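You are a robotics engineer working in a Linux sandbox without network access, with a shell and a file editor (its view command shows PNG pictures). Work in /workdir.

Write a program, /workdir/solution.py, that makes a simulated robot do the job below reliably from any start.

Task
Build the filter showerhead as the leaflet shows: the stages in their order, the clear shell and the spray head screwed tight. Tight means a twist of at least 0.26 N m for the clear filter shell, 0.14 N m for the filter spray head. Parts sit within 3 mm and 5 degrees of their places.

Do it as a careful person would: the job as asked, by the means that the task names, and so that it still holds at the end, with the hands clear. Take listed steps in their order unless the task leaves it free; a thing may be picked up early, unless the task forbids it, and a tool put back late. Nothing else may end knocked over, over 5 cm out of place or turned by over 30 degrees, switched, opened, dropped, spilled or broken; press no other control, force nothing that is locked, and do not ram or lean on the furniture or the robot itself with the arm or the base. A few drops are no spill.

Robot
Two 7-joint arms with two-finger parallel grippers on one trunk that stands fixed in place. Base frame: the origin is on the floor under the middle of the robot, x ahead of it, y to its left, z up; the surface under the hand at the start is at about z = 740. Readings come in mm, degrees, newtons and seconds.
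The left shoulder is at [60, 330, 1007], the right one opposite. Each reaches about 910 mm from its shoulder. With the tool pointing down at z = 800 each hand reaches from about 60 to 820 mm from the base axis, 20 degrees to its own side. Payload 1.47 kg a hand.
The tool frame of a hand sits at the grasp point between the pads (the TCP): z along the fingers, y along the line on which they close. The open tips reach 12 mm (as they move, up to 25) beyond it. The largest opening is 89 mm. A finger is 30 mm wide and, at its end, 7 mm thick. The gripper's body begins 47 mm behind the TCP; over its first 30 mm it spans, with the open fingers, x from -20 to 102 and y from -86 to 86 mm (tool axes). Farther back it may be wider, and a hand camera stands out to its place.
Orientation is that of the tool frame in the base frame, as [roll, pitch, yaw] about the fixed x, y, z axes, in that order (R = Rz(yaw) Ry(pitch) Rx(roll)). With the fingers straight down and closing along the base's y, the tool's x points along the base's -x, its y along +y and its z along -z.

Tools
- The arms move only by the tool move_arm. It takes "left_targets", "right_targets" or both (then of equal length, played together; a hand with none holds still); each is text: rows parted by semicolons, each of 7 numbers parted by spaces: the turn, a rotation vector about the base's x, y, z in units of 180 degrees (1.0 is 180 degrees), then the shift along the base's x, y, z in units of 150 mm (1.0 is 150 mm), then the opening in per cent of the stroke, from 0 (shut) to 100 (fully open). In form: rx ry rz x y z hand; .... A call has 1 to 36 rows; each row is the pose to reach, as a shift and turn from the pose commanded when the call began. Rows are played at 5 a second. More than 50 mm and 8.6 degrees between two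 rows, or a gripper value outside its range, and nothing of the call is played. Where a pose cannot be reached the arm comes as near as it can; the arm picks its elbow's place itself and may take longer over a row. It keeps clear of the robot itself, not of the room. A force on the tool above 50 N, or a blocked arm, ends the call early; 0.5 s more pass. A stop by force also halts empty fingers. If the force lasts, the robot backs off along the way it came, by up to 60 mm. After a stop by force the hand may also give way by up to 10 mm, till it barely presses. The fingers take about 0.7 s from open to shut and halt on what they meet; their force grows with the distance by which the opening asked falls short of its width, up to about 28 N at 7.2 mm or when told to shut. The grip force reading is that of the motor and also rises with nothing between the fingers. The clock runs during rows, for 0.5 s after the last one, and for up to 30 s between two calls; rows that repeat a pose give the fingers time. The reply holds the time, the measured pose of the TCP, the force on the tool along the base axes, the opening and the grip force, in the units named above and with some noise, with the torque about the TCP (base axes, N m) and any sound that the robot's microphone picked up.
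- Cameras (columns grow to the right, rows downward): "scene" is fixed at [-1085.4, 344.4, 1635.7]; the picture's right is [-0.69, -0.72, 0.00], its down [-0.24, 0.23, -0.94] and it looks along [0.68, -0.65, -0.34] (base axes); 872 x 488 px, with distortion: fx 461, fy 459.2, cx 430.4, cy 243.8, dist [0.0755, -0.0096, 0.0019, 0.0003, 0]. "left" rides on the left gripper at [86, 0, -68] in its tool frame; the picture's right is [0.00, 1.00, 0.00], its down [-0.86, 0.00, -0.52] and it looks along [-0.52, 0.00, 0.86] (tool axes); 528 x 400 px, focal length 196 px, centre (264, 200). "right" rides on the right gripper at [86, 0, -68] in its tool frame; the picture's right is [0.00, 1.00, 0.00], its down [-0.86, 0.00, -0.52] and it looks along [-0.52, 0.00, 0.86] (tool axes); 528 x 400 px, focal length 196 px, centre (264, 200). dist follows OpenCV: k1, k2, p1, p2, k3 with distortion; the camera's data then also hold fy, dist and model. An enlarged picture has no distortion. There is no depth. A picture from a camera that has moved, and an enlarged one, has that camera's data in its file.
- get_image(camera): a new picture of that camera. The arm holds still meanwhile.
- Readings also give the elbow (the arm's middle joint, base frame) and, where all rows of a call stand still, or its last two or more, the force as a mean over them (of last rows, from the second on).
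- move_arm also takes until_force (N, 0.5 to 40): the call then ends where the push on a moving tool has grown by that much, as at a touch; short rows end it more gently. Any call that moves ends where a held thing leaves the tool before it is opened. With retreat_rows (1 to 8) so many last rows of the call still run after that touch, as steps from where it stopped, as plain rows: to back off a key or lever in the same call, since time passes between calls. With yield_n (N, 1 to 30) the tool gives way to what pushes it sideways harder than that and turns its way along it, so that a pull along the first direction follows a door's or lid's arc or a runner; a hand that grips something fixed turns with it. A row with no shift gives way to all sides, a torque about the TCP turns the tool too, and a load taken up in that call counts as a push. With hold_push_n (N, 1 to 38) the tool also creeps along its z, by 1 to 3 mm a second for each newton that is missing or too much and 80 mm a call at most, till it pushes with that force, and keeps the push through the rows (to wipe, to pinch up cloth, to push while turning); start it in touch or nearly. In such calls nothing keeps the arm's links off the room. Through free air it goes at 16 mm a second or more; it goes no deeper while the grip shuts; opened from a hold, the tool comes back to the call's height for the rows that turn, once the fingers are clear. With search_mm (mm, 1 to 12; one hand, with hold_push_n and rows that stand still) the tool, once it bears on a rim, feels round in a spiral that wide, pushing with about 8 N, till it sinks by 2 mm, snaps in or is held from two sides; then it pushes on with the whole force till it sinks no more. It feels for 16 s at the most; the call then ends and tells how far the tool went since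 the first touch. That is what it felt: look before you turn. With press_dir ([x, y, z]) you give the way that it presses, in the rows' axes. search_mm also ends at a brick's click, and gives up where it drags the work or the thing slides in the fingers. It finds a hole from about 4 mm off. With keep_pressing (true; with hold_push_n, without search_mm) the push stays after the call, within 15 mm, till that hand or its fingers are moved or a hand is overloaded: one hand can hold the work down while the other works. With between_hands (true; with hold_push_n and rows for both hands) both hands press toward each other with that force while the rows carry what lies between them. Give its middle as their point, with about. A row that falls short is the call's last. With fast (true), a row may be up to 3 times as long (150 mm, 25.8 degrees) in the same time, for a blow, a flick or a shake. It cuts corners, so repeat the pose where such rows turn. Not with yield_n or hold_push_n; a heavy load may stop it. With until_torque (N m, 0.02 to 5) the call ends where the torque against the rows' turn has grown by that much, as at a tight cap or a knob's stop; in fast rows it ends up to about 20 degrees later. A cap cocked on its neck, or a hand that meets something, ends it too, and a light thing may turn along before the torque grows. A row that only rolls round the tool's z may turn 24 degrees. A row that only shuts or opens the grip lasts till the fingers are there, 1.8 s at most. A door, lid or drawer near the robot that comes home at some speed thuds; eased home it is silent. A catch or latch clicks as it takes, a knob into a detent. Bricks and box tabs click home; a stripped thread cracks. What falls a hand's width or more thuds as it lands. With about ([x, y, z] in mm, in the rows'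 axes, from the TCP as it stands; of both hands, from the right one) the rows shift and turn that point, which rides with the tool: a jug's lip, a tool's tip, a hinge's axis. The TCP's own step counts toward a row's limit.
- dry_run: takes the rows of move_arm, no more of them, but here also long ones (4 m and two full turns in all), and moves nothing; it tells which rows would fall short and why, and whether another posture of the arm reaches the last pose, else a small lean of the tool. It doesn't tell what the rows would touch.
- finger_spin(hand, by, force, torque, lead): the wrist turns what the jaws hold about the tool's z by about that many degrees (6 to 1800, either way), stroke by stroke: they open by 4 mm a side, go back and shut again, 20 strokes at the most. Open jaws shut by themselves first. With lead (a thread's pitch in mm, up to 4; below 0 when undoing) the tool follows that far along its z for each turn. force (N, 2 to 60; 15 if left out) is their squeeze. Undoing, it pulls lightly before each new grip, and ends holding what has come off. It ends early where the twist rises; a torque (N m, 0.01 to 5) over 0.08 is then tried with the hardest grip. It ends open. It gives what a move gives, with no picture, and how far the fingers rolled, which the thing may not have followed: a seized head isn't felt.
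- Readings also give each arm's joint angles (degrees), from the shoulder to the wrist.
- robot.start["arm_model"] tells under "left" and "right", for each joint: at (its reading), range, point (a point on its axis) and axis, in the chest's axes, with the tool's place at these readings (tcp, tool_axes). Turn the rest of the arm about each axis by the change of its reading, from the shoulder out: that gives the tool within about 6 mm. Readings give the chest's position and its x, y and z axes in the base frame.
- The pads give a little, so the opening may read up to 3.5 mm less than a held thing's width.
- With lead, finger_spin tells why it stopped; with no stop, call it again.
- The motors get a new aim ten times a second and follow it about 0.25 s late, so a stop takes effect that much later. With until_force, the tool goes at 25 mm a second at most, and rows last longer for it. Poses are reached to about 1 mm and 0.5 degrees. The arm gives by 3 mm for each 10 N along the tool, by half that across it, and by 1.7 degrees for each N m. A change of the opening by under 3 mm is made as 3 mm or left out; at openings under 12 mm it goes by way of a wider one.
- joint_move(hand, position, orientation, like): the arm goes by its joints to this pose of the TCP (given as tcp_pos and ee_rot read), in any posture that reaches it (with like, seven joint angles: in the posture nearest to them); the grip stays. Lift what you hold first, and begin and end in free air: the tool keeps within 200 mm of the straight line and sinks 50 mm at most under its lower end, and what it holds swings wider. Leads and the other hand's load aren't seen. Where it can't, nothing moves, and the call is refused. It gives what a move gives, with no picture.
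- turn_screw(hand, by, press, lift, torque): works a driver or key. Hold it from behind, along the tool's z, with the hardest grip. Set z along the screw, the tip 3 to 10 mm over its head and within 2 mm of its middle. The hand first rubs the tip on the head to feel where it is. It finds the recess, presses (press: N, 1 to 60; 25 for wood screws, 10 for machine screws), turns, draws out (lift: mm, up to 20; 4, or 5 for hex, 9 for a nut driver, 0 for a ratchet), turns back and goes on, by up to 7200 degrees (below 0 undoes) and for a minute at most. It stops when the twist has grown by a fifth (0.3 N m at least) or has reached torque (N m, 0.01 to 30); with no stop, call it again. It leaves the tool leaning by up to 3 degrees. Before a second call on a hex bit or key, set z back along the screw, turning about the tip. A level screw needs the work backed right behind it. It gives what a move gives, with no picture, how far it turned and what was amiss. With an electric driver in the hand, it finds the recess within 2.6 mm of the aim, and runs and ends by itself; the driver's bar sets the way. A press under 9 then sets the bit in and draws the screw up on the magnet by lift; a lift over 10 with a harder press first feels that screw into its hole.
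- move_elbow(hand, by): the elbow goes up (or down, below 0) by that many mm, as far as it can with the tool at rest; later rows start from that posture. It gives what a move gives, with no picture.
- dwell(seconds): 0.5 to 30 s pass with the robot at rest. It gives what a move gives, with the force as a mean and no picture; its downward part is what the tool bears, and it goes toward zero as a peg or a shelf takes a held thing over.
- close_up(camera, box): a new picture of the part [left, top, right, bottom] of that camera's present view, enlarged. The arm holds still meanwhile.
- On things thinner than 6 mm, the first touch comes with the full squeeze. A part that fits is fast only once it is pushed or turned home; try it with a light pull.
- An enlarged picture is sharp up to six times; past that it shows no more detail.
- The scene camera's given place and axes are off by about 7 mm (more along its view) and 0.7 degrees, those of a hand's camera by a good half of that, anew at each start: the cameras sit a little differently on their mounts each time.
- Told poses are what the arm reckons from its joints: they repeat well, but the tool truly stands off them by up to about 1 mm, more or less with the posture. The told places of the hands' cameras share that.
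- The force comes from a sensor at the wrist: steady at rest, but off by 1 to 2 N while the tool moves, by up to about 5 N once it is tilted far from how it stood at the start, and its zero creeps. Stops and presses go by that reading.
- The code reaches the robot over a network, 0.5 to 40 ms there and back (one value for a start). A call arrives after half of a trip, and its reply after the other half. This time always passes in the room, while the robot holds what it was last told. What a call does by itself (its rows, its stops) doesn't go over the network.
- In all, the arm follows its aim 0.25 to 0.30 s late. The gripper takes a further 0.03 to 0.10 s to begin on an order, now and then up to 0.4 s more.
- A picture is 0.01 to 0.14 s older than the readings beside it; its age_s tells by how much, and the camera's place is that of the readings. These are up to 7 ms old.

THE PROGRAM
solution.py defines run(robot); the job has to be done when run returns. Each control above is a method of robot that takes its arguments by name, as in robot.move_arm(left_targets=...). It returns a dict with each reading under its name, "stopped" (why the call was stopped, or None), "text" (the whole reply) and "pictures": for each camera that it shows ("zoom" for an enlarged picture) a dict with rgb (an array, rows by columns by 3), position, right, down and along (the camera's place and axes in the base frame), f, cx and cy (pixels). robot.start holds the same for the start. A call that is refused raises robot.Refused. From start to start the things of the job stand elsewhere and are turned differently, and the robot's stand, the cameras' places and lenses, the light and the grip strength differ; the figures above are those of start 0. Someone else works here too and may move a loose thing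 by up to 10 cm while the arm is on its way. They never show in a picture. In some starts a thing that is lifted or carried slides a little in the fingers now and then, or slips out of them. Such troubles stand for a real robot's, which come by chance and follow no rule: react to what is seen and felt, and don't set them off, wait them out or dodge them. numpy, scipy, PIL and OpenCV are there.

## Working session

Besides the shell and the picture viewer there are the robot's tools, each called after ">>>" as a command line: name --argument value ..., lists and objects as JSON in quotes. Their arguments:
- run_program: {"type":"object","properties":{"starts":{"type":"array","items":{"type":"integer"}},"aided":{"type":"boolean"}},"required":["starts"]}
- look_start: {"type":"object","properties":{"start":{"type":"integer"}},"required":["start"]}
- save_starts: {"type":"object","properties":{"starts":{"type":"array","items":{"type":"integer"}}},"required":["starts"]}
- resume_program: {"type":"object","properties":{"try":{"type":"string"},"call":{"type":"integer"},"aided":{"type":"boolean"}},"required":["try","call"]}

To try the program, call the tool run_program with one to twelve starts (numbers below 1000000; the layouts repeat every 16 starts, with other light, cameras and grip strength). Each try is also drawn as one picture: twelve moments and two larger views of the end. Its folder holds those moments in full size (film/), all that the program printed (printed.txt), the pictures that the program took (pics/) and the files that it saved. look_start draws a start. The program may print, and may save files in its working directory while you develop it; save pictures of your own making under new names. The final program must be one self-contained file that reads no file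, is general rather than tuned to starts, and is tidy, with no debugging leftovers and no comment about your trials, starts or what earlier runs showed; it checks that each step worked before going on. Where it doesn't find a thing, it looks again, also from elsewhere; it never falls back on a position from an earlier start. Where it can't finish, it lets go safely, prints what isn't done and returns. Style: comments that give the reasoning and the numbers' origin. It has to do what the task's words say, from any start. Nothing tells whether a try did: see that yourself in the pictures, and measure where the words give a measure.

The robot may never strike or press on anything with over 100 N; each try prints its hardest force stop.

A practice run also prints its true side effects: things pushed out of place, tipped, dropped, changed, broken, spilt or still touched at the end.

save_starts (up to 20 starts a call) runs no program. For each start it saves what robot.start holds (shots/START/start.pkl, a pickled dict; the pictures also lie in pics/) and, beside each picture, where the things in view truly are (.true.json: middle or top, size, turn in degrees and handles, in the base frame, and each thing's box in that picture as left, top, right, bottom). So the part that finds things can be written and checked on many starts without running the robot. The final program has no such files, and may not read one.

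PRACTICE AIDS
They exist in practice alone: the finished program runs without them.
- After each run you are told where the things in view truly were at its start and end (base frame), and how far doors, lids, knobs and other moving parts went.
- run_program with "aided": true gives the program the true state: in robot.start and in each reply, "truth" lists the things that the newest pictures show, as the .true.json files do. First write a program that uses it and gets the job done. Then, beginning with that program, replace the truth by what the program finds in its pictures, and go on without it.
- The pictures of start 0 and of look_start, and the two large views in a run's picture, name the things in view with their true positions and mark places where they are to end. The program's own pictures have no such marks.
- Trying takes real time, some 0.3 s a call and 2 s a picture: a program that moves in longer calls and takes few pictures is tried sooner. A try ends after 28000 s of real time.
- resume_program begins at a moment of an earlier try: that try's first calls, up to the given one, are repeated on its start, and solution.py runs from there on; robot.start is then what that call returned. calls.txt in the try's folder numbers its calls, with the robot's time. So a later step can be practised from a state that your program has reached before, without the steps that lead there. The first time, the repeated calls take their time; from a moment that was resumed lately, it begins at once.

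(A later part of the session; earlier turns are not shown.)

```bash
cd /workdir/dev; cat src/10_head.py src/20_view.py src/30_arm.py
```

```text
"""Builds the filter showerhead: the base into the board's socket, then seal, screen, the four stages
in the leaflet's order and the second screen onto it, the shell screwed on, the restrictor into the
shell's neck and the spray head screwed on.

Seeing: each hand camera is first calibrated on the socket. A part is spotted by its colour from high
over the table, and placed to about half a millimetre by fitting its outline to a close picture.
Planning: grips and paths are chosen against a height map of the table and a model of the arm.
Doing: the next step always follows from what was last seen and felt, so a part that has slipped
or been moved is simply found and taken again.

Lengths are in mm, angles in degrees, forces in N and twists in N m.
"""
import collections
import copy
import functools
import itertools

import cv2
import numpy as np
from scipy.ndimage import gaussian_filter1d
from scipy.optimize import least_squares
from scipy.spatial.transform import Rotation

AHEAD, LEFT, UP = np.eye(3)


class Failure(Exception):
    """A step can't be completed."""


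# ------------------------------------------------------------------ geometry

def norm(v):
    return np.linalg.norm(v, axis=-1)


def unit(v):
    return v / np.maximum(norm(v), 1e-12)[..., None]


def level(degrees):
    """The level unit vector at this angle from the base's x."""
    t = np.radians(degrees)
    return np.stack([np.cos(t), np.sin(t), 0 * t], -1)


def bearing(v):
    return np.degrees(np.arctan2(v[1], v[0]))


def wrap(angle, period=360.0):
    return (angle + period / 2) % period - period / 2


def turn(vector):
    """The matrix of a rotation vector in degrees."""
    return Rotation.from_rotvec(vector, degrees=True).as_matrix()


def turn_of(matrix):
    return Rotation.from_matrix(matrix).as_rotvec(degrees=True)


def angle(a, b):
    return np.degrees(np.arctan2(norm(np.cross(a, b)), a @ b))


def slant(hand):
    """How far the fingers are from pointing straight down."""
    return angle(hand.axes[:, 2], -UP)


def swing(a, b):
    """The smallest rotation, as a vector, that takes direction a to a nearby direction b."""
    return unit(np.cross(a, b)) * angle(a, b)


def basis(axis, across=None):
    """Axes with z along axis and y toward across; if that is left out, y is level."""
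    if across is None:
        across = LEFT if abs(axis[2]) > 0.995 else np.cross(UP, axis)
    x = unit(np.cross(across, axis))
    return np.array([x, np.cross(axis, x), axis]).T


def tool(heading, lean=0.0):
    """The tool's axes with the fingers down and the camera looking along heading.
    A positive lean swings the fingers forward, which lowers the camera."""
    return turn(UP * heading) @ turn([0, -lean, 0]) @ np.diag([-1.0, 1.0, -1.0])


def attitudes(tilt, step):
    """The axes that have this tilt from upright, at most step degrees apart."""
    count = int(np.ceil(360 * np.sin(np.radians(tilt)) / step - 0.01)) or 1
    return [turn(level(way) * tilt) @ UP for way in np.arange(count) * 360 / count]


def grid(span, step, u=AHEAD, v=LEFT):
    """Shifts up to span along the directions u and v."""
    k = np.arange(-int(span / step), int(span / step) + 1) * step
    return (k[:, None, None] * u + k[None, :, None] * v).reshape(-1, 3)


def cube(span, step):
    """Shifts up to span in all three directions."""
    return np.concatenate([grid(span, step) + lift for lift in np.unique(grid(span, step, UP, 0 * UP), axis=0)])


def joined(rows):
    """Joins the arrays that stand in the same column of these rows."""
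    return [np.concatenate(column) for column in zip(*rows)]


class Pose:
    """Where a round part is: the middle of its lower end, and its axis."""

    def __init__(self, foot, axis=UP, quality=0.0):
        self.foot, self.axis, self.quality = np.array(foot, float), unit(np.array(axis, float)), quality

    def at(self, height):
        return self.foot + self.axis * height

    def shifted(self, by):
        return Pose(self.foot + by, self.axis, self.quality)

    def turned(self, rotation, about):
        return Pose(about + turn(rotation) @ (self.foot - about), turn(rotation) @ self.axis, self.quality)

    def reversed(self, height):
        """End for end, for a part of this height."""
        return Pose(self.at(height), -self.axis, self.quality)

    def __repr__(self):  #DEV
        return f"{np.round(self.foot, 1)} ax{np.round(self.axis, 3)} q{self.quality:.2f}"  #DEV


class Frame:
    """A place and axes: those of a hand's tool, of the board or of the leaflet."""

    def __init__(self, origin, axes):
        self.origin, self.axes = np.array(origin, float), axes

    def shifted(self, by):
        return Frame(self.origin + by, self.axes)

    def turned(self, rotation, about):
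        return Frame(about + turn(rotation) @ (self.origin - about), turn(rotation) @ self.axes)

    def world(self, thing):
        """Points or a pose, from this frame to the base frame."""
        if isinstance(thing, Pose):
            return Pose(self.world(thing.foot), self.axes @ thing.axis, thing.quality)
        return self.origin + thing @ self.axes.T

    def local(self, thing):
        """Points or a pose, from the base frame to this one."""
        return Frame(-self.origin @ self.axes, self.axes.T).world(thing)


# -------------------------------------------------------------------- shapes

class Shape:
    """A turned part. profile: (radius, height) corners, anticlockwise round its half section.
    creases: corners that show as a line even where they aren't on the silhouette.
    blind: corners (with the side that follows each) that don't show reliably.
    reversible: its outline is the same either way up."""

    def __init__(self, profile, creases=(), blind=(), reversible=False):
        self.profile, self.creases, self.blind, self.reversible = np.array(profile, float), creases, blind, reversible
        self.radius, self.height = self.profile.max(0)
        section = np.zeros((1300, 320), np.uint8)  # 0.1 mm cells, from 2 mm under the foot
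        cv2.fillPoly(section, [np.round(self.profile * 10 + [0, 20]).astype(np.int32)], 1)
        self.section = cv2.erode(section, np.ones((3, 3)))
        self.clouds = {}

    def cloud(self, pose, step=3.0):
        """Points on the surface, at most step apart."""
        if step not in self.clouds:
            rings = np.concatenate([np.linspace(a, b, int(norm(b - a) / step) + 1, endpoint=False)
                                    for a, b in zip(self.profile, np.roll(self.profile, -1, 0))])
            self.clouds[step] = np.concatenate([
                level(np.linspace(0, 360, int(2 * np.pi * r / step) + 1, endpoint=False)) * r + UP * z
                for r, z in rings if r > 0])
        return Frame(pose.foot, basis(pose.axis)).world(self.clouds[step])

    def hides(self, pose, points, eye):
        """Which of the points lie behind this part's material, seen from eye."""
        rays, size = unit(eye - points), np.hypot(self.radius, self.height / 2)
        entry = np.maximum(((pose.at(self.height / 2) - points) * rays).sum(1) - size, 0)
        steps = entry[:, None] + np.r_[np.arange(0.5, 10, 0.5), np.arange(10, 2 * size, 2.5)]
        q = points[:, None] + rays[:, None] * steps[..., None] - pose.foot
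        z = q @ pose.axis
        r = np.sqrt(np.maximum((q * q).sum(-1) - z * z, 0))
        return self.section[np.clip(z * 10 + 20.5, 0, 1299).astype(int),
                            np.minimum(r * 10 + 0.5, 319).astype(int)].any(1)

    def outline(self, pose, eye, step=1.2):
        """Points and tangents of the edges seen from eye."""
        eye_z = (eye - pose.foot) @ pose.axis
        toward = eye - pose.at(eye_z)
        sides = np.roll(self.profile, -1, 0) - self.profile
        normals = unit(sides[:, ::-1] * [1, -1])
        # A side faces the eye at the azimuth t where a cos t + b > 0.
        a = normals[:, 0] * norm(toward)
        b = normals[:, 1] * (eye_z - self.profile[:, 1]) - normals[:, 0] * self.profile[:, 0]
        rows = []  # radius, height, azimuth, then the tangent: outward, around, along
        for i, (r, z) in enumerate(self.profile):
            if i in self.blind:
                continue
            t = np.linspace(0, 2 * np.pi, int(2 * np.pi * r / step), endpoint=False)
            before, after = (a[j] * np.cos(t) + b[j] > 0 for j in (i - 1, i))
            convex = sides[i - 1, 0] * sides[i, 1] > sides[i - 1, 1] * sides[i, 0]
            shows = ((before != after) & convex) | (before & after & (i in self.creases))
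            rows += [(r, z, azimuth, 0, 1, 0) for azimuth in t[shows]]
            if abs(b[i]) < abs(a[i]):
                count = int(norm(sides[i]) / step)
                rows += [(*(self.profile[i] + sides[i] * (k + 0.5) / count), way * np.arccos(-b[i] / a[i]),
                          sides[i, 0], 0, sides[i, 1]) for way in (1, -1) for k in range(count)]
        r, z, t, outward, around, along = np.array(rows).T[..., None]
        radial = np.cos(t) * unit(toward) + np.sin(t) * np.cross(pose.axis, unit(toward))
        points = pose.foot + radial * r + pose.axis * z
        tangents = unit(radial * outward + np.cross(pose.axis, radial) * around + pose.axis * along)
        seen = ~self.hides(pose, points, eye)
        return points[seen], tangents[seen]


class Stack:
    """Parts on one axis, to be fitted as one shape. It stands on the base's foot."""

    def __init__(self, parts):
        self.parts = parts
        self.radius = max(part.shape.radius for part in parts)
        self.height = max(part.seat + part.shape.height for part in parts)

    def outline(self, pose, eye, step):
        """As a Shape's, less what the parts hide of each other."""
        placed = [(part.shape, Pose(pose.at(part.seat), pose.axis)) for part in self.parts]
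        points, tangents = joined(shape.outline(at, eye, step) for shape, at in placed)
        seen = ~np.any([shape.hides(at, points, eye) for shape, at in placed], 0)
        return points[seen], tangents[seen]


# The kit's dimensions, measured on the parts in calibrated close-ups.
BASE = Shape([(0, 0), (13, 0), (13, 16), (26, 16), (29, 19.5), (29, 30), (24.9, 30), (24.9, 43.2), (24, 44),
              (6, 44), (6, 119), (4, 122), (0, 122)], creases=(11,), blind=(1, 2))
SEAL = Shape([(25.8, 0), (28, 0), (28.9, 1), (29, 3), (28.3, 4), (25.3, 4.2)], creases=(5,), reversible=True)
SCREEN = Shape([(7.4, 0), (21.8, 0), (22.35, 0.5), (22.35, 3.4), (21.8, 4), (7.4, 4), (6.4, 2)],
               creases=(5,), blind=(0, 6), reversible=True)
STAGE = Shape([(7.8, 0), (21.7, 0), (22.5, 1), (22.5, 13), (21.7, 14), (7.8, 14), (6.4, 12.2), (6.4, 1.8)],
              creases=(5, 6), reversible=True)
SHELL = Shape([(0, 0), (26, 0), (29.5, 0), (29.5, 16), (27, 20), (27, 88), (23.5, 94.5), (10.4, 97), (10.4, 111),
               (0, 111)])
RESTRICTOR = Shape([(0, 0), (6, 0), (6.75, 1), (6.8, 17), (6, 18), (0, 18)], reversible=True)
HEAD = Shape([(0, 0), (15, 0), (15, 23), (10, 27), (10, 30), (14, 39), (29, 52.7), (29, 62.8), (27.5, 65), (26, 65),
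              (0, 65)], creases=(9,))

# What has a colour of its own on the parts whose chrome mirrors the board.
BASE_BOSS = Shape([(0, 38), (24.9, 38), (24.9, 44), (0, 44)])
HEAD_FACE = Shape([(0, 64), (26, 64), (26, 65), (0, 65)])

SOCKET_FLATS = 27.6  # across the flats of the hexagonal socket in the board's block


# ------------------------------------------------------------------ pictures

SURE = 0.5  # a fit counts if this share of its outline lies on edges; in clutter a third does so by chance


def disc(radius):
    return cv2.getStructuringElement(cv2.MORPH_ELLIPSE, (2 * int(radius) + 1,) * 2)


def tint(colours):
    """Logarithms of red over green, of blue over green and of the brightness. Light and camera
    only add to these, so they drop out of the difference between two things in one picture."""
    logs = np.log(colours + 8)
    return np.stack([logs[..., 0] - logs[..., 1], logs[..., 2] - logs[..., 1], logs.mean(-1)], -1)


# The first two numbers of tint(), less those of the brown board, as measured on the parts.
HUES = {"brown": (0, 0), "grey": (-0.18, 0.17), "red": (0.45, 0), "orange": (0.25, -0.76), "blue": (-0.52, 0.42),
        "green": (-0.65, -0.3)}


class View:
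    """A picture of a hand's camera, with the camera's place corrected by the calibration."""

    def __init__(self, picture, arm):
        self.rgb = picture["rgb"].astype(np.float32)
        self.focal, self.middle = picture["f"], np.array([picture["cx"], picture["cy"]])
        self.told = Frame(picture["position"] - arm.offset,
                          np.array([picture["right"], picture["down"], picture["along"]]).T)
        self.hand, self.opening, self.brown = arm.hand, arm.opening, arm.brown
        self.things = []
        self.remount(arm.mount_error)

    def among(self, things):
        """This view, with the parts (and their poses) that may hide others in it."""
        other = copy.copy(self)
        other.things = things
        return other

    def remount(self, error):
        """error: the camera's shift and turn on its mount, in its own axes."""
        self.eye, self.axes = self.told.world(error[:3]), self.told.axes @ turn(error[3:])

    def project(self, points):
        q = (points - self.eye) @ self.axes
        return self.middle + self.focal * q[..., :2] / np.maximum(q[..., 2:], 1)

    def grain(self, point):
        """The millimetres that one pixel covers at the point."""
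        return (point - self.eye) @ self.axes[:, 2] / self.focal

    def pixels(self, places, reach=0):
        """Interpolated colours at an array of (column, row); given a reach, the lightest within so many pixels."""
        q = (places - 0.5).astype(np.float32).reshape(-1, places.shape[-2], 2)
        rgb = cv2.dilate(self.rgb, disc(reach)) if reach else self.rgb
        return cv2.remap(rgb, q, None, cv2.INTER_LINEAR, borderMode=cv2.BORDER_REPLICATE).reshape(*places.shape[:-1], 3)

    def colours(self, points, reach=0):
        return self.pixels(self.project(points), reach)

    def hues(self):
        """The nearest of the HUES for each pixel, and its brightness over the board's."""
        tints = tint(cv2.GaussianBlur(self.rgb, (0, 0), 0.7)) - self.brown
        return np.array([*HUES])[norm(tints[..., None, :2] - [*HUES.values()]).argmin(-1)], tints[..., 2]

    def likeness(self, part):
        """1 in the pixels that have the part's colour, else 0."""
        hues, brightness = self.hues()
        return np.float32((hues == part.hue) & (part.brightness[0] < brightness) & (brightness < part.brightness[1]))

    def on_level(self, place, height):
        """The point at this height that shows at a place in the picture."""
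        ray = self.axes @ np.r_[(place - self.middle) / self.focal, 1]
        return self.eye + ray * (height - self.eye[2]) / min(ray[2], -0.05)

    def covers(self, points):
        places = self.project(points)
        return ((places > 4) & (places < np.array(self.rgb.shape[1::-1]) - 4)).all(-1)
< truncated lines 342-559 >
... grid(4, 0.2)
    darkest, usual = np.percentile(view.colours(face.world(points[norm(points) < 4]))[:, 1], [8, 50])
    return angle(view.eye - face.origin, end.axis) < 72 and (darkest < 0.78 * usual) != (end is restrictor)


def find_flat(view, base):
    """The direction that a flat of the base's hexagonal foot faces. The flange hides the foot,
    but the six rows of holes in the tube stand over its flats."""
    directions = level(90 + np.arange(-48, 48, 0.5)) @ basis(base.axis, view.eye - base.foot).T
    points = base.at(np.arange(50, 108, 0.25)[:, None])[:, None] + directions * 6
    brightness = tint(view.colours(points))[view.covers(points).all(1), :, 2]
    holes = np.maximum(gaussian_filter1d(brightness, 10, axis=0) - brightness, 0).mean(0)
    return directions[30:-30][gaussian_filter1d(holes, 14)[30:-30].argmax()]


# ----------------------------------------------------------------- the robot

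STROKE = 88.8  # what the opening reads when the fingers are wide open
# A hand's camera in its tool frame; the axes are right, down and along.
CAMERA = Frame([86.5, 0.5, -67.0], np.array([[0, 1, 0], [-0.8565, 0, -0.5162], [-0.5162, 0, 0.8565]]).T)
FRONT_BOXES = 7  # so many of hand_boxes lie in front of the camera
SHOULDER, REST = (60, 330), (330, 430)  # of the left arm; a resting hand stands in front of its shoulder


def tip(opening):
    """How far the fingertips reach beyond the TCP: they swing on links of 55 mm,
    from 12 mm when open to 25 mm at most."""
    return np.sqrt(55 ** 2 - (opening / 2 - 8.9) ** 2) - 30


def hand_boxes(opening):
    """The hand as boxes (lowest and highest corner) in the tool frame: from the robot's
    description, and farther back as measured in pictures."""
    y, z = opening / 2, tip(opening)
    finger = [((-16, y, z - 42), (16, y + 7, z)),  # pad
              ((-8, y + 7, z - 42), (8, y + 13, z - 8)),  # its backing
              ((-15, y + 2, z - 66), (15, y + 24, z - 42))]  # knuckle
    finger += [((a[0], -b[1], a[2]), (b[0], -a[1], b[2])) for a, b in finger]
    return np.array(finger + [((-21, -54, -80), (21, 54, -47)),  # palm
                              ((-8, -y - 44, -95), (8, y + 44, -47)),  # outer links
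                              ((-61, -59, -150), (41, 59, -76)),  # body
                              ((67, -25, -108), (108, 25, -56)),  # camera
                              ((30, -12, -138), (93, 12, -88)),  # its strut
                              ((-55, -55, -210), (55, 55, -150)),  # flange
                              ((-75, -75, -340), (75, 75, -210))], float)  # wrist


@functools.lru_cache(maxsize=None)
def hand_cloud(opening):
    """Points on the hand's surface in the tool frame: 3 mm apart on the fingers, 7 mm elsewhere."""
    faces = []
    for low, high in hand_boxes(opening):
        ticks = [np.linspace(a, b, int((b - a) / (3 if high[2] > 0 else 7)) + 2) for a, b in zip(low, high)]
        points = np.stack(np.meshgrid(*ticks), -1).reshape(-1, 3)
        faces.append(points[((points == low) | (points == high)).any(1)])
    return np.concatenate(faces)


def behind_hand(hand, opening, eye, points):
    """Which points the hand hides from its own camera at eye."""
    eye, rays = hand.local(eye), (points - eye) @ hand.axes + 1e-9
    hidden = np.zeros(points.shape[:-1], bool)
    for box in hand_boxes(opening)[:FRONT_BOXES]:
        low, high = (box[0] - eye) / rays, (box[1] - eye) / rays
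        enter, leave = np.minimum(low, high).max(-1), np.maximum(low, high).min(-1)
        hidden |= (enter < leave) & (enter < 1) & (leave > 0)
    return hidden


def viewpoint(point, axes, distance, right=0.0, down=0.0):
    """The hand with these axes whose camera sees the point at this distance,
    so many degrees right of and under the picture's middle."""
    ray = unit(np.r_[np.tan(np.radians([right, down])), 1])
    return Frame(point - axes @ CAMERA.world(ray * distance), axes)


class Arm:
    """One arm with its gripper and camera."""

    def __init__(self, robot, side):
        self.robot, self.side, self.sign = robot, side, 1 if side == "left" else -1
        self.model = {name: np.array(value) for name, value in robot.start["arm_model"][side].items()}
        self.chest = np.array(robot.start["chest position"])
        self.lens = robot.start["pictures"][side]
        self.mount_error = np.zeros(6)
        self.offset = np.zeros(3)  # of this arm's told places from the frame that both arms share
        self.gap = STROKE  # the opening asked for
        self.part = self.hold = None  # what the hand holds, and its pose in the tool frame
        self.brown = None  # the board's tint in this arm's camera
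        self.missed = []  # poses that it didn't reach in the present step
        self.read(robot.start)

    def read(self, reply):
        position, orientation, self.force, self.torque, self.joints = (
            np.array(reply[f"{self.side}_{name}"], float)
            for name in ("tcp_pos", "ee_rot", "wrist_force", "wrist_torque", "joint angles"))
        self.hand = Frame(position - self.offset, Rotation.from_euler("xyz", orientation, degrees=True).as_matrix())
        self.opening = float(reply[self.side + "_opening"])
        self.stopped = reply.get("stopped")
        trace(self, reply)  #DEV

    # -- kinematics

    def forward(self, joints):
        """The hand at these joint angles, and each joint's point and axis."""
        rotation, shift, points, axes = np.eye(3), self.chest, [], []
        turns = turn(self.model["axis"] * (joints - self.model["at"])[:, None])
        for point, axis, own in zip(self.model["point"], self.model["axis"], turns):
            points.append(rotation @ point + shift)
            axes.append(rotation @ axis)
            rotation, shift = rotation @ own, points[-1] - rotation @ own @ point
        hand = Frame(rotation @ self.model["tcp"] + shift, rotation @ self.model["tool_axes"].T)
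        return hand, np.array(points), np.array(axes)

    def winding(self, hand):
        """The hand's heading, counted toward the arm's own side from -30 to 330 degrees:
        that is the last joint's range, so a hand must never turn through -30."""
        return (self.sign * (bearing(hand.axes[:, 1]) - 90) + 30) % 360 - 30

    def posture(self, hand):
        """Joint angles with the elbow up that put the hand there; None where it is out of reach."""
        azimuth = -self.sign * bearing(hand.world(-UP * 250) - self.chest - self.model["point"][0])
        joints = np.array([azimuth, 0, 0, 115, 0, 65, azimuth - 180 + self.winding(hand)])
        freedom = np.array([1, 1, 0.3, 1, 1, 1, 1])
        for _ in range(20):
            now, points, pivots = self.forward(joints)
            error = np.r_[(hand.origin - now.origin) / 5, turn_of(hand.axes @ now.axes.T)]  # 5 mm count as a degree
            if norm(error) < 0.2:
                return joints
            slopes = np.r_[np.radians(np.cross(pivots, now.origin - points)).T / 5, pivots.T] * freedom
            change = freedom * (slopes.T @ np.linalg.solve(slopes @ slopes.T + 0.002 * np.eye(6), error))
            joints = joints + change * min(1, 25 / abs(change).max())
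        return None

    def allows(self, hand):
        """Whether the pose is within the last joint's range, keeps the wrist away from
        the other, resting arm, and isn't like one that the arm has just failed to reach."""
        mirrored = hand.world(-UP * 210)[:2] * [1, -self.sign]
        return (-15 <= self.winding(hand) <= 305 and norm(mirrored - SHOULDER) > 270 and norm(mirrored - REST) > 220
                and all(norm(turn_of(hand.axes @ other.axes.T)) > 10 or norm(hand.origin - other.origin) > 200
                        for other in self.missed))

    def strain(self, *hands):
        """By how many degrees these poses bring the arm too near to a joint's end, a straight elbow
        or a straight wrist (where it flips over); infinite from 18 on."""
        worst = 0.0
        for hand in hands:
            joints = self.posture(hand) if self.allows(hand) else None
            if joints is None:
                return np.inf
            spare = np.minimum(joints - self.model["range"][:, 0], self.model["range"][:, 1] - joints)
            wrist = joints[5] * np.sin(np.radians(max(abs(joints[4]), 90)))  # its least bend as the hand comes upright
            worst = max(worst, *([28, 28, 28, 24, 28, 28, 33] - spare), 48 - joints[3], 30 - wrist)
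            if worst > 18:
                return np.inf
        return worst

    def way(self, start, goal, step=40.0):
        """Poses along the straight way, the hand turning the way that its wrist allows.
        A slanting hand comes upright for the turn, or the wrist might pass through straight."""
        twist = self.sign * (self.winding(goal) - self.winding(start))
        if min(slant(start), slant(goal)) > 20 and abs(twist) > 20:
            middle = Frame((start.origin + goal.origin) / 2, tool(self.sign * self.winding(start) + twist / 2))
            return self.way(start, middle, step) + self.way(middle, goal, step)
        tip_over, by = turn_of(turn(-UP * twist) @ goal.axes @ start.axes.T), goal.origin - start.origin
        count = int(np.ceil(max(norm(by) / step, norm(UP * twist + tip_over) / 7, 1)))
        return [Frame(start.origin + by * s, turn(UP * twist * s) @ turn(tip_over * s) @ start.axes)
                for s in np.arange(1, count + 1) / count]

    def cloud(self):
        """Points on the hand, at its present opening and the one asked for, and on what it holds."""
        other = self.part.shape.cloud(self.hold) if self.part else hand_cloud(round(self.gap))
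        return np.r_[hand_cloud(round(self.opening)), other]

    # -- motion

    def call(self, control, **arguments):
        try:
            self.read(control(**arguments))
        except self.robot.Refused as refusal:
            raise Failure(f"the robot refused a move ({refusal})") from refusal

    def row_to(self, goal):
        """The turn and the shift that take the hand to the goal."""
        return turn_of(goal.axes @ self.hand.axes.T), goal.origin - self.hand.origin

    def play(self, rows, **options):
        """rows: (turn, shift) from the commanded pose. Tells whether the options ended the call."""
        opening = np.clip(self.gap / STROKE * 100, 0, 100)
        text = "; ".join(" ".join(f"{v:.5f}" for v in (*np.divide(rotation, 180), *np.divide(shift, 150), opening))
                         for rotation, shift in rows)
        self.call(self.robot.move_arm, **{self.side + "_targets": text}, **options)
        if self.stopped and np.any(rows) and not options:
            raise Failure("the arm was stopped on its way: " + self.stopped)
        return bool(self.stopped)

    def shift(self, by, step=40.0, rest=0, **options):
        """A straight move from the commanded pose, step mm a row, then rest rows standing still."""
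        count = int(np.clip(np.ceil(norm(by) / step), 1, 36 - rest))
        shares = [(k + 1) / count for k in range(count)] + [1] * rest
        return self.play([(0 * UP, by * share) for share in shares], **options)

    def roll(self, by, step, lead=0.0, **options):
        """Turns an upright hand clockwise, step degrees a row, sinking by lead mm a turn."""
        turns = np.linspace(0, by, int(abs(by) / step) + 2)[1:]
        return self.play([(-UP * t, -UP * lead * t / 360) for t in turns], fast=True, **options)

    def follow(self, way):
        """Through free air along these poses. Tells whether the hand got to the last."""
        for first in range(0, len(way), 20):  # 20 rows stay under the half turn that a rotation vector can tell
            leg = way[first:first + 20]
            self.play([self.row_to(hand) for hand in leg + leg[-1:]])
            twist, off = self.row_to(leg[-1])
            if norm(off) > 6 or norm(twist) > 1.5:  # several times the arm's stated 1 mm and 0.5 degrees
                return False
        return bool(way)

    def settle(self, goal, within=0.4):
        """Moves exactly. A joint sticks till it is about 0.1 degrees off its aim, which leaves the
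        tool up to a millimetre off; so the aim is nudged about until the reading is right."""
        if norm(self.row_to(goal)).max() > 3:
            self.follow(self.way(self.hand, goal, 20))
        for attempt in range(6):
            twist, off = self.row_to(goal)
            if max(norm(off), norm(twist)) > 8:
                raise Failure("the arm doesn't reach its aim")
            twist = twist * (norm(twist) > 0.4)
            if norm(off * [1, 1, 0.4]) < within + 0.04 * attempt and not twist.any():
                break
            nudge = off * (0.5 if norm(off) < 1.5 else 1)
            self.play([(twist, nudge + UP * lift) for lift in (3, 1.5, 0, 0)])

    def lower(self, height, force, step=5.0):
        """Straight down to this height of the TCP, or till something bears the hand; after a
        mere graze it goes on. Returns how far short it ended."""
        before = np.inf
        while height + 0.5 < self.hand.origin[2] < before - 1:
            before = self.hand.origin[2]
            if not self.shift(UP * (height - before), step, rest=1, until_force=force):
                break
        short = self.hand.origin[2] - height
        if short > 2 and not self.stopped:  # the arm has given way and still presses
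            self.shift(UP * short, until_force=40)
        return short

    def grip(self, gap):
        self.gap = gap
        self.shift(0 * UP, rest=1)

    def swing_to(self, goal):
        """Goes to a pose by the joints, into the elbow-up posture whatever the present one is."""
        self.call(self.robot.joint_move, hand=self.side, position=(goal.origin + self.offset).tolist(),
                  orientation=Rotation.from_matrix(goal.axes).as_euler("xyz", degrees=True).tolist(),
                  like=self.posture(goal).tolist())

    # -- the camera

    def look(self, point=None, radius=0.0):
        """A picture; given a point, an enlarged one of the ball with this radius round it."""
        if point is None:
            return View(self.robot.get_image(camera=self.side)["pictures"][self.side], self)
        q = CAMERA.local(self.hand.local(point)) - self.mount_error[:3]
        size = np.array(self.lens["rgb"].shape[1::-1])
        middle = np.array([self.lens["cx"], self.lens["cy"]]) + self.lens["f"] * q[:2] / q[2]
        share = np.clip(2 * radius * self.lens["f"] * norm(q) / q[2] ** 2 / size[1], 1 / 6, 1)
        corner = np.clip(middle - size * share / 2, 0, size * (1 - share))
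        box = np.round(np.r_[corner, corner + size * share]).astype(int).tolist()
        return View(self.robot.close_up(camera=self.side, box=box)["pictures"]["zoom"], self)

    def look_at(self, shape, pose, spare=14.0):
        return self.look(pose.at(shape.height / 2), max(shape.radius, shape.height / 2) + spare)
```

```bash
cd /workdir/dev; cat src/40_table.py
```

```text
# ----------------------------------------------------------------- the table

# The board's frame lies in the middle of its top. Its blocks, as middle, half sizes and top:
# the board itself, the socket's block, the seal's two rails and three pegs.
BLOCKS = np.array([(0, 0, 160, 265, 0), (25, 0, 36, 36, 16), (-85, 109, 31, 2.5, 7), (-85, 141, 31, 2.5, 7),
                   (-85, 215, 10, 10, 8), (-85, -215, 10, 10, 8), (100, 125, 10, 10, 8)])
TABLE_TOP = -8.0  # the board is 8 mm thick
STRAY = 250  # mm beyond the board up to which parts are sought; the arms reach no farther
SOCKET = np.array([25, 0, 16.0])  # the middle of its rim
BORDER = *rectangle(0, AHEAD, LEFT, 156.2, 261.2), 1, 0.7  # the inner edge of the board's white border

# The leaflet is an A3 sheet that leans back by 28 degrees; its frame lies in the middle of its lower edge.
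SHEET_UP = turn(LEFT * 28) @ UP
SHEET_MIDDLE = SHEET_UP * 148.5
SHEET = *rectangle(SHEET_MIDDLE, LEFT, SHEET_UP, -210, -148.5), 2, 0.4  # negative sizes: the light side is inside
STAGE_PANELS = ((-82, 228), (-162, 228), (158, 144), (79, 144))  # the new part in steps 4 to 7: leftward, upward
# The stages' printed tint(), less the paper's.
PRINTED = {"cotton": (0, 0, -0.3), "copper": (0.4, -0.57, -0.8), "carbon": (0, 0, -1.3), "mineral": (-0.5, 0.35, -0.7)}



class Table:
    """What is known of the things on the table."""

    def __init__(self, board):
        self.board = board
        self.leaflet = None
        self.loose = {}  # part: pose
        self.built = []  # the parts that are in their places
        self.fast = set()  # the parts that the hand has felt come home
        self.refuted = collections.defaultdict(list)  # part: poses that a closer look has belied

    def supposing(self, built, moved):
        """The table as it would be with these parts built, and with others moved (to None: taken away)."""
        other = copy.copy(self)
        other.built = built
        other.loose = {part: pose for part, pose in {**self.loose, **moved}.items() if pose and part not in built}
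        return other

    def seat(self, part):
        return Pose(self.board.world(SOCKET * [1, 1, 0] + UP * part.seat))

    def top(self):
        """The height of the highest point of what is built, or of the empty socket's rim."""
        return self.board.origin[2] + max([SOCKET[2]] + [part.seat + part.shape.height for part in self.built])

    def things(self, *without):
        placed = {**self.loose, **{part: self.seat(part) for part in self.built}}
        return [(part, pose) for part, pose in placed.items() if part not in without]

    def under(self, part):
        """What is built, if a loose part lies on that; else nothing."""
        return self.built if norm((self.loose[part].foot - self.seat(part).foot)[:2]) < 20 else []

    def ground(self, points):
        """The height of the table, or of the board and its blocks, under each point."""
        over = (abs(self.board.local(points)[..., None, :2] - BLOCKS[:, :2]) <= BLOCKS[:, 2:4]).all(-1)
        return self.board.origin[2] + np.where(over, BLOCKS[:, 4], TABLE_TOP).max(-1)

    def set_down(self, shape, pose):
        """The pose, raised or lowered till the part just touches the ground."""
        points = shape.cloud(pose)
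        return pose.shifted(UP * (self.ground(points) - points[:, 2]).max())

    def free_spots(self, part):
        """On each half of the board, the spot farthest from the other things, the blocks and the work."""
        spots = grid(195, 5, AHEAD * 0.45)
        blocks = norm(np.maximum(abs(spots[:, None, :2] - BLOCKS[1:, :2]) - BLOCKS[1:, 2:4], 0)).min(1)
        others = [norm((self.board.world(spots) - pose.at(other.shape.height / 2))[:, :2])
                  for other, pose in self.things(part)]
        room = np.min([2.2 * blocks, 0.6 * norm(spots - SOCKET), *others], 0)  # higher things ask more room
        return [self.board.world(spots[(room * (side * spots[:, 1] > 0)).argmax()]) for side in (1, -1)]

    def resting(self, shape, pose):
        """How a part may rest about here: level on any ground within 6 mm, or, where it
        overhangs a step, tipped any way that brings its middle lower than it was on the step."""
        middle = shape.height / 2
        heights = {round(self.set_down(shape, pose.shifted(by)).foot[2], 1) for by in grid(6, 6)}
        tipped = [self.set_down(shape, pose.turned(level(way) * tilt, pose.at(middle)).shifted(level(way - 90) * 4))
                  for way in range(0, 360, 30) for tilt in (8, 16, 24)]
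        return ([pose.shifted(UP * (height - pose.foot[2])) for height in heights],
                [p for p in tipped if p.at(middle)[2] < max(heights) + pose.axis[2] * middle - 0.5])

    def examine(self, part, view, rough):
        """The exact pose of a loose part, from a close picture and a rough pose."""
        shape, view, middle = part.shape, view.among(self.things(part)), part.shape.height / 2
        step = np.degrees(3 / max(middle, shape.radius))  # this turn moves its ends by 3 mm
        lying = abs(rough.axis[2]) < 0.7
        if lying:
            ends = [rough] if shape.reversible else [rough, rough.reversed(shape.height)]
            starts = [pose for end in ends for pose in search(
                shape, view, [end.turned(UP * step * k, end.at(middle)) for k in range(-4, 5)], grid(16, 2), 1.5)[:1]]
        else:
            starts = [rough.turned(swing(rough.axis, UP * np.sign(rough.axis[2])), rough.at(middle))]
        flat, tipped = ([rough], []) if angle(rough.axis, UP) < 4 else ([], [rough])  # a shadow may mislead the search
        for start in starts:
            levels, tips = self.resting(shape, start)
            flat += search(shape, view, levels, grid(9, 1.1))[:2]
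            tipped += search(shape, view, tips, grid(9, 1.1))[:2]
        flat = [fit(shape, [view], pose, (3, 3, 0.5), 0.7 * step if lying else 0.1) for pose in flat]
        tipped = [fit(shape, [view], pose, (3, 3, 1), 3) for pose in tipped]
        # A free tilt always fits a little better, so it has to fit clearly better.
        return max(flat + tipped, key=lambda pose: pose.quality + 0.06 * (pose in flat))

    def drift(self, view, before):
        """How far from its noted place a close picture shows what is built; None if it doesn't show.
        before: more parts that may be in front of it, with their poses."""
        stack, seat, view = Stack(self.built), self.seat(self.built[0]), view.among({**self.loose, **before}.items())
        pose = fit(stack, [view], search(stack, view, [seat], grid(6, 0.75))[0], (2, 2, 0.4), 0.3)
        middle = self.built[-1].seat / 2 + 44  # about the middle of its widest parts, where the fit is best
        log('LOCATE', pose.at(middle) - seat.at(middle), pose, versus(self.built[0], pose))  #DEV
        return pose.at(middle) - seat.at(middle) if pose.quality > 0.8 * SURE else None

    def on_stack(self, part, views):
        """The pose in which the last picture shows the part on what is built; None if it doesn't."""
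        seat, shape = self.seat(part), part.shape
        if shape is SEAL:  # the flange under it has nearly the same outline, and the seal may sit steeply cocked
            sights = [(view, self.drift(view, {part: seat})) for view in views]
            pose = trace_seal(part, [(view, drift) for view, drift in sights if drift is not None], seat)
            log('STACK', part.name, pose.foot - seat.foot, pose, versus(part, pose))  #DEV
            return pose if pose.quality > SURE else None
        drift = self.supposing(self.built + [part], {}).drift(views[-1], {}) if views[1:] else None
        if drift is not None:  # where the first look has failed, the board may have been nudged
            self.board, seat = self.board.shifted(drift * [1, 1, 0]), seat.shifted(drift * [1, 1, 0])
        view = views[-1].among(self.things())
        poses = [seat.shifted(UP * z) for z in np.arange(0, self.top() - seat.foot[2] + 2)]
        starts = search(shape, view, poses, grid(1, 1))[:3]
        pose = clearest(fit(shape, [view], start, (0.3, 0.3, 3), 1.5) for start in starts)
        inside = view.silhouette(part.coloured, pose) > 0
        coloured = shape is SHELL or view.likeness(part)[inside].sum() > 0.4 * inside.sum()  # the shell is clear
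        log('STACK', part.name, pose.foot - seat.foot, pose, versus(part, pose), coloured)  #DEV
        return pose if coloured and pose.quality > SURE and pose.foot[2] > seat.foot[2] - 2.5 else None

    def brown(self, view):
        """The board's tint in a picture of the table."""
        points = self.board.world(grid(250, 12, AHEAD * 0.6))
        return np.median(tint(view.colours(points))[view.shows(points)], 0)

    def appearance(self, part, axis, view):
        """The shape by which the part shows in a picture of the table, and how much like it each pixel is."""
        like = view.likeness(part)
        if not part.mirrors(axis):
            return part.coloured, like
        # Chrome has no colour of its own, but unlike shadows and edges its gleams vary in every direction.
        size = 3 + int(4 / self.grain(view))
        gleams = cv2.cornerMinEigenVal(np.float32(view.hues()[1]), size)
        gleams = np.float32(gleams > max(0.025 ** 2, 6 * np.percentile(gleams, 40)))  # well over the sensor's grain
        return part.shape, np.maximum(like, 0.7 * cv2.erode(cv2.dilate(gleams, disc(size)), disc(1.5 * size)))

    def grain(self, view):
        return view.grain(view.on_level(view.middle, self.board.origin[2]))

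    def still_there(self, part, view):
        """Whether a picture of the table shows the part where it was last seen."""
        pose, grain = self.loose[part], self.grain(view)
        shape, like = self.appearance(part, pose.axis, view)
        merit, by = match(like, view.silhouette(shape, pose), 2 + 5 / grain, 8)
        if merit: log('   still', part.name, round(merit, 2), round(norm(by) * grain, 1))  #DEV
        return merit > 0.3 and norm(by) * grain < 4

    def spot(self, part, view, tilt):
        """Rough poses with this tilt in which the part would account for a patch in a picture of the table."""
        axes, middle, grain = attitudes(tilt, 10), part.shape.height / 2, self.grain(view)
        shape, like = self.appearance(part, axes[0], view)
        # Where other things are known to show, a colour says little either way.
        if self.leaflet:
            cv2.fillConvexPoly(like, cv2.convexHull(view.project(self.leaflet.world(SHEET[0])).astype(np.int32)), 0.4)
        for other, pose in self.things(part):
            like[view.silhouette(other.shape, pose) > 0] *= 0.3
        size = part.shape.radius / grain
        patches = cv2.GaussianBlur(like, (0, 0), 0.75 * size) - cv2.GaussianBlur(like, (0, 0), 1.5 * size)
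        # The table's wood is brown like the board, unlike the floor and the robot beyond its edge.
        on_table = cv2.GaussianBlur(np.float32(view.hues()[0] == "brown"), (0, 0), 35 / grain) > 0.25
        rows, columns = np.nonzero((patches == cv2.dilate(patches, disc(size))) & (patches > 0.015) & on_table)
        seeds, reach = np.c_[columns, rows][np.argsort(-patches[rows, columns])], BLOCKS[0, 2:4] + STRAY
        seeds = [seed for seed in seeds
                 if (abs(self.board.local(view.on_level(seed, self.board.origin[2]))[:2]) < reach).all()]
        found = []
        for seed in seeds[:8]:
            matches = []
            for axis in axes:
                pose = self.set_down(part.shape, Pose(view.on_level(seed, self.board.origin[2]) - axis * middle, axis))
                patch = shape.cloud(pose).mean(0)
                pose = pose.shifted(view.on_level(seed, patch[2]) - patch)
                merit, by = match(like, view.silhouette(shape, pose), 2 + 5 / grain, int(size) + 2)
                place = view.on_level(view.project(pose.at(middle)) + by, pose.at(middle)[2])
                matches.append(Pose(place - axis * middle, axis, merit))
            found.append(clearest(matches))
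        return [pose for pose in found if pose.quality > 0.3 and view.shows(shape.cloud(pose)).mean() > 0.8]


def read_leaflet(view, leaflet):
    """The stages' names in the order of the leaflet's steps 4 to 7; None if they don't all show clearly.
    Each of these panels shows the new stage in full colour, with bare paper on both sides of it."""
    misfits = []
    for u, v in STAGE_PANELS:
        patches = LEFT * u + SHEET_UP * v + grid(6, 1, LEFT * 2, SHEET_UP) + grid(9, 3, LEFT, SHEET_UP)[:, None]
        stage, paper = (np.median(tint(view.colours(leaflet.world(points))), 1)
                        for points in (patches, np.hstack([patches + LEFT * 32, patches - LEFT * 32])))
        misfits.append({name: norm(stage - paper - colour).min() for name, colour in PRINTED.items()})
    worst, order = min((max(panel[name] for panel, name in zip(misfits, order)), order)
                       for order in itertools.permutations(PRINTED))
    log('   panels', round(worst, 2), order, *[np.array([*m.values()]) for m in misfits])  #DEV
    return order if worst < 0.3 else None  # a third of the least difference between two of the colours


def match(like, silhouette, band, reach):
    """How much more like there is inside the silhouette than in a band round it, at the best
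    shift within reach, and that shift. All in pixels."""
    if not silhouette.any():
        return 0.0, np.zeros(2)
    around = cv2.dilate(silhouette, disc(band)) - cv2.dilate(silhouette, disc(1))
    x, y, width, height = cv2.boundingRect(around | silhouette)
    weights = (silhouette / silhouette.sum() - around / around.sum())[y:y + height, x:x + width]
    window = np.pad(like, reach, "edge")[y:y + height + 2 * reach, x:x + width + 2 * reach]
    _, merit, _, place = cv2.minMaxLoc(cv2.matchTemplate(window, weights.astype(np.float32), cv2.TM_CCORR))
    return merit, np.array(place) - reach
```

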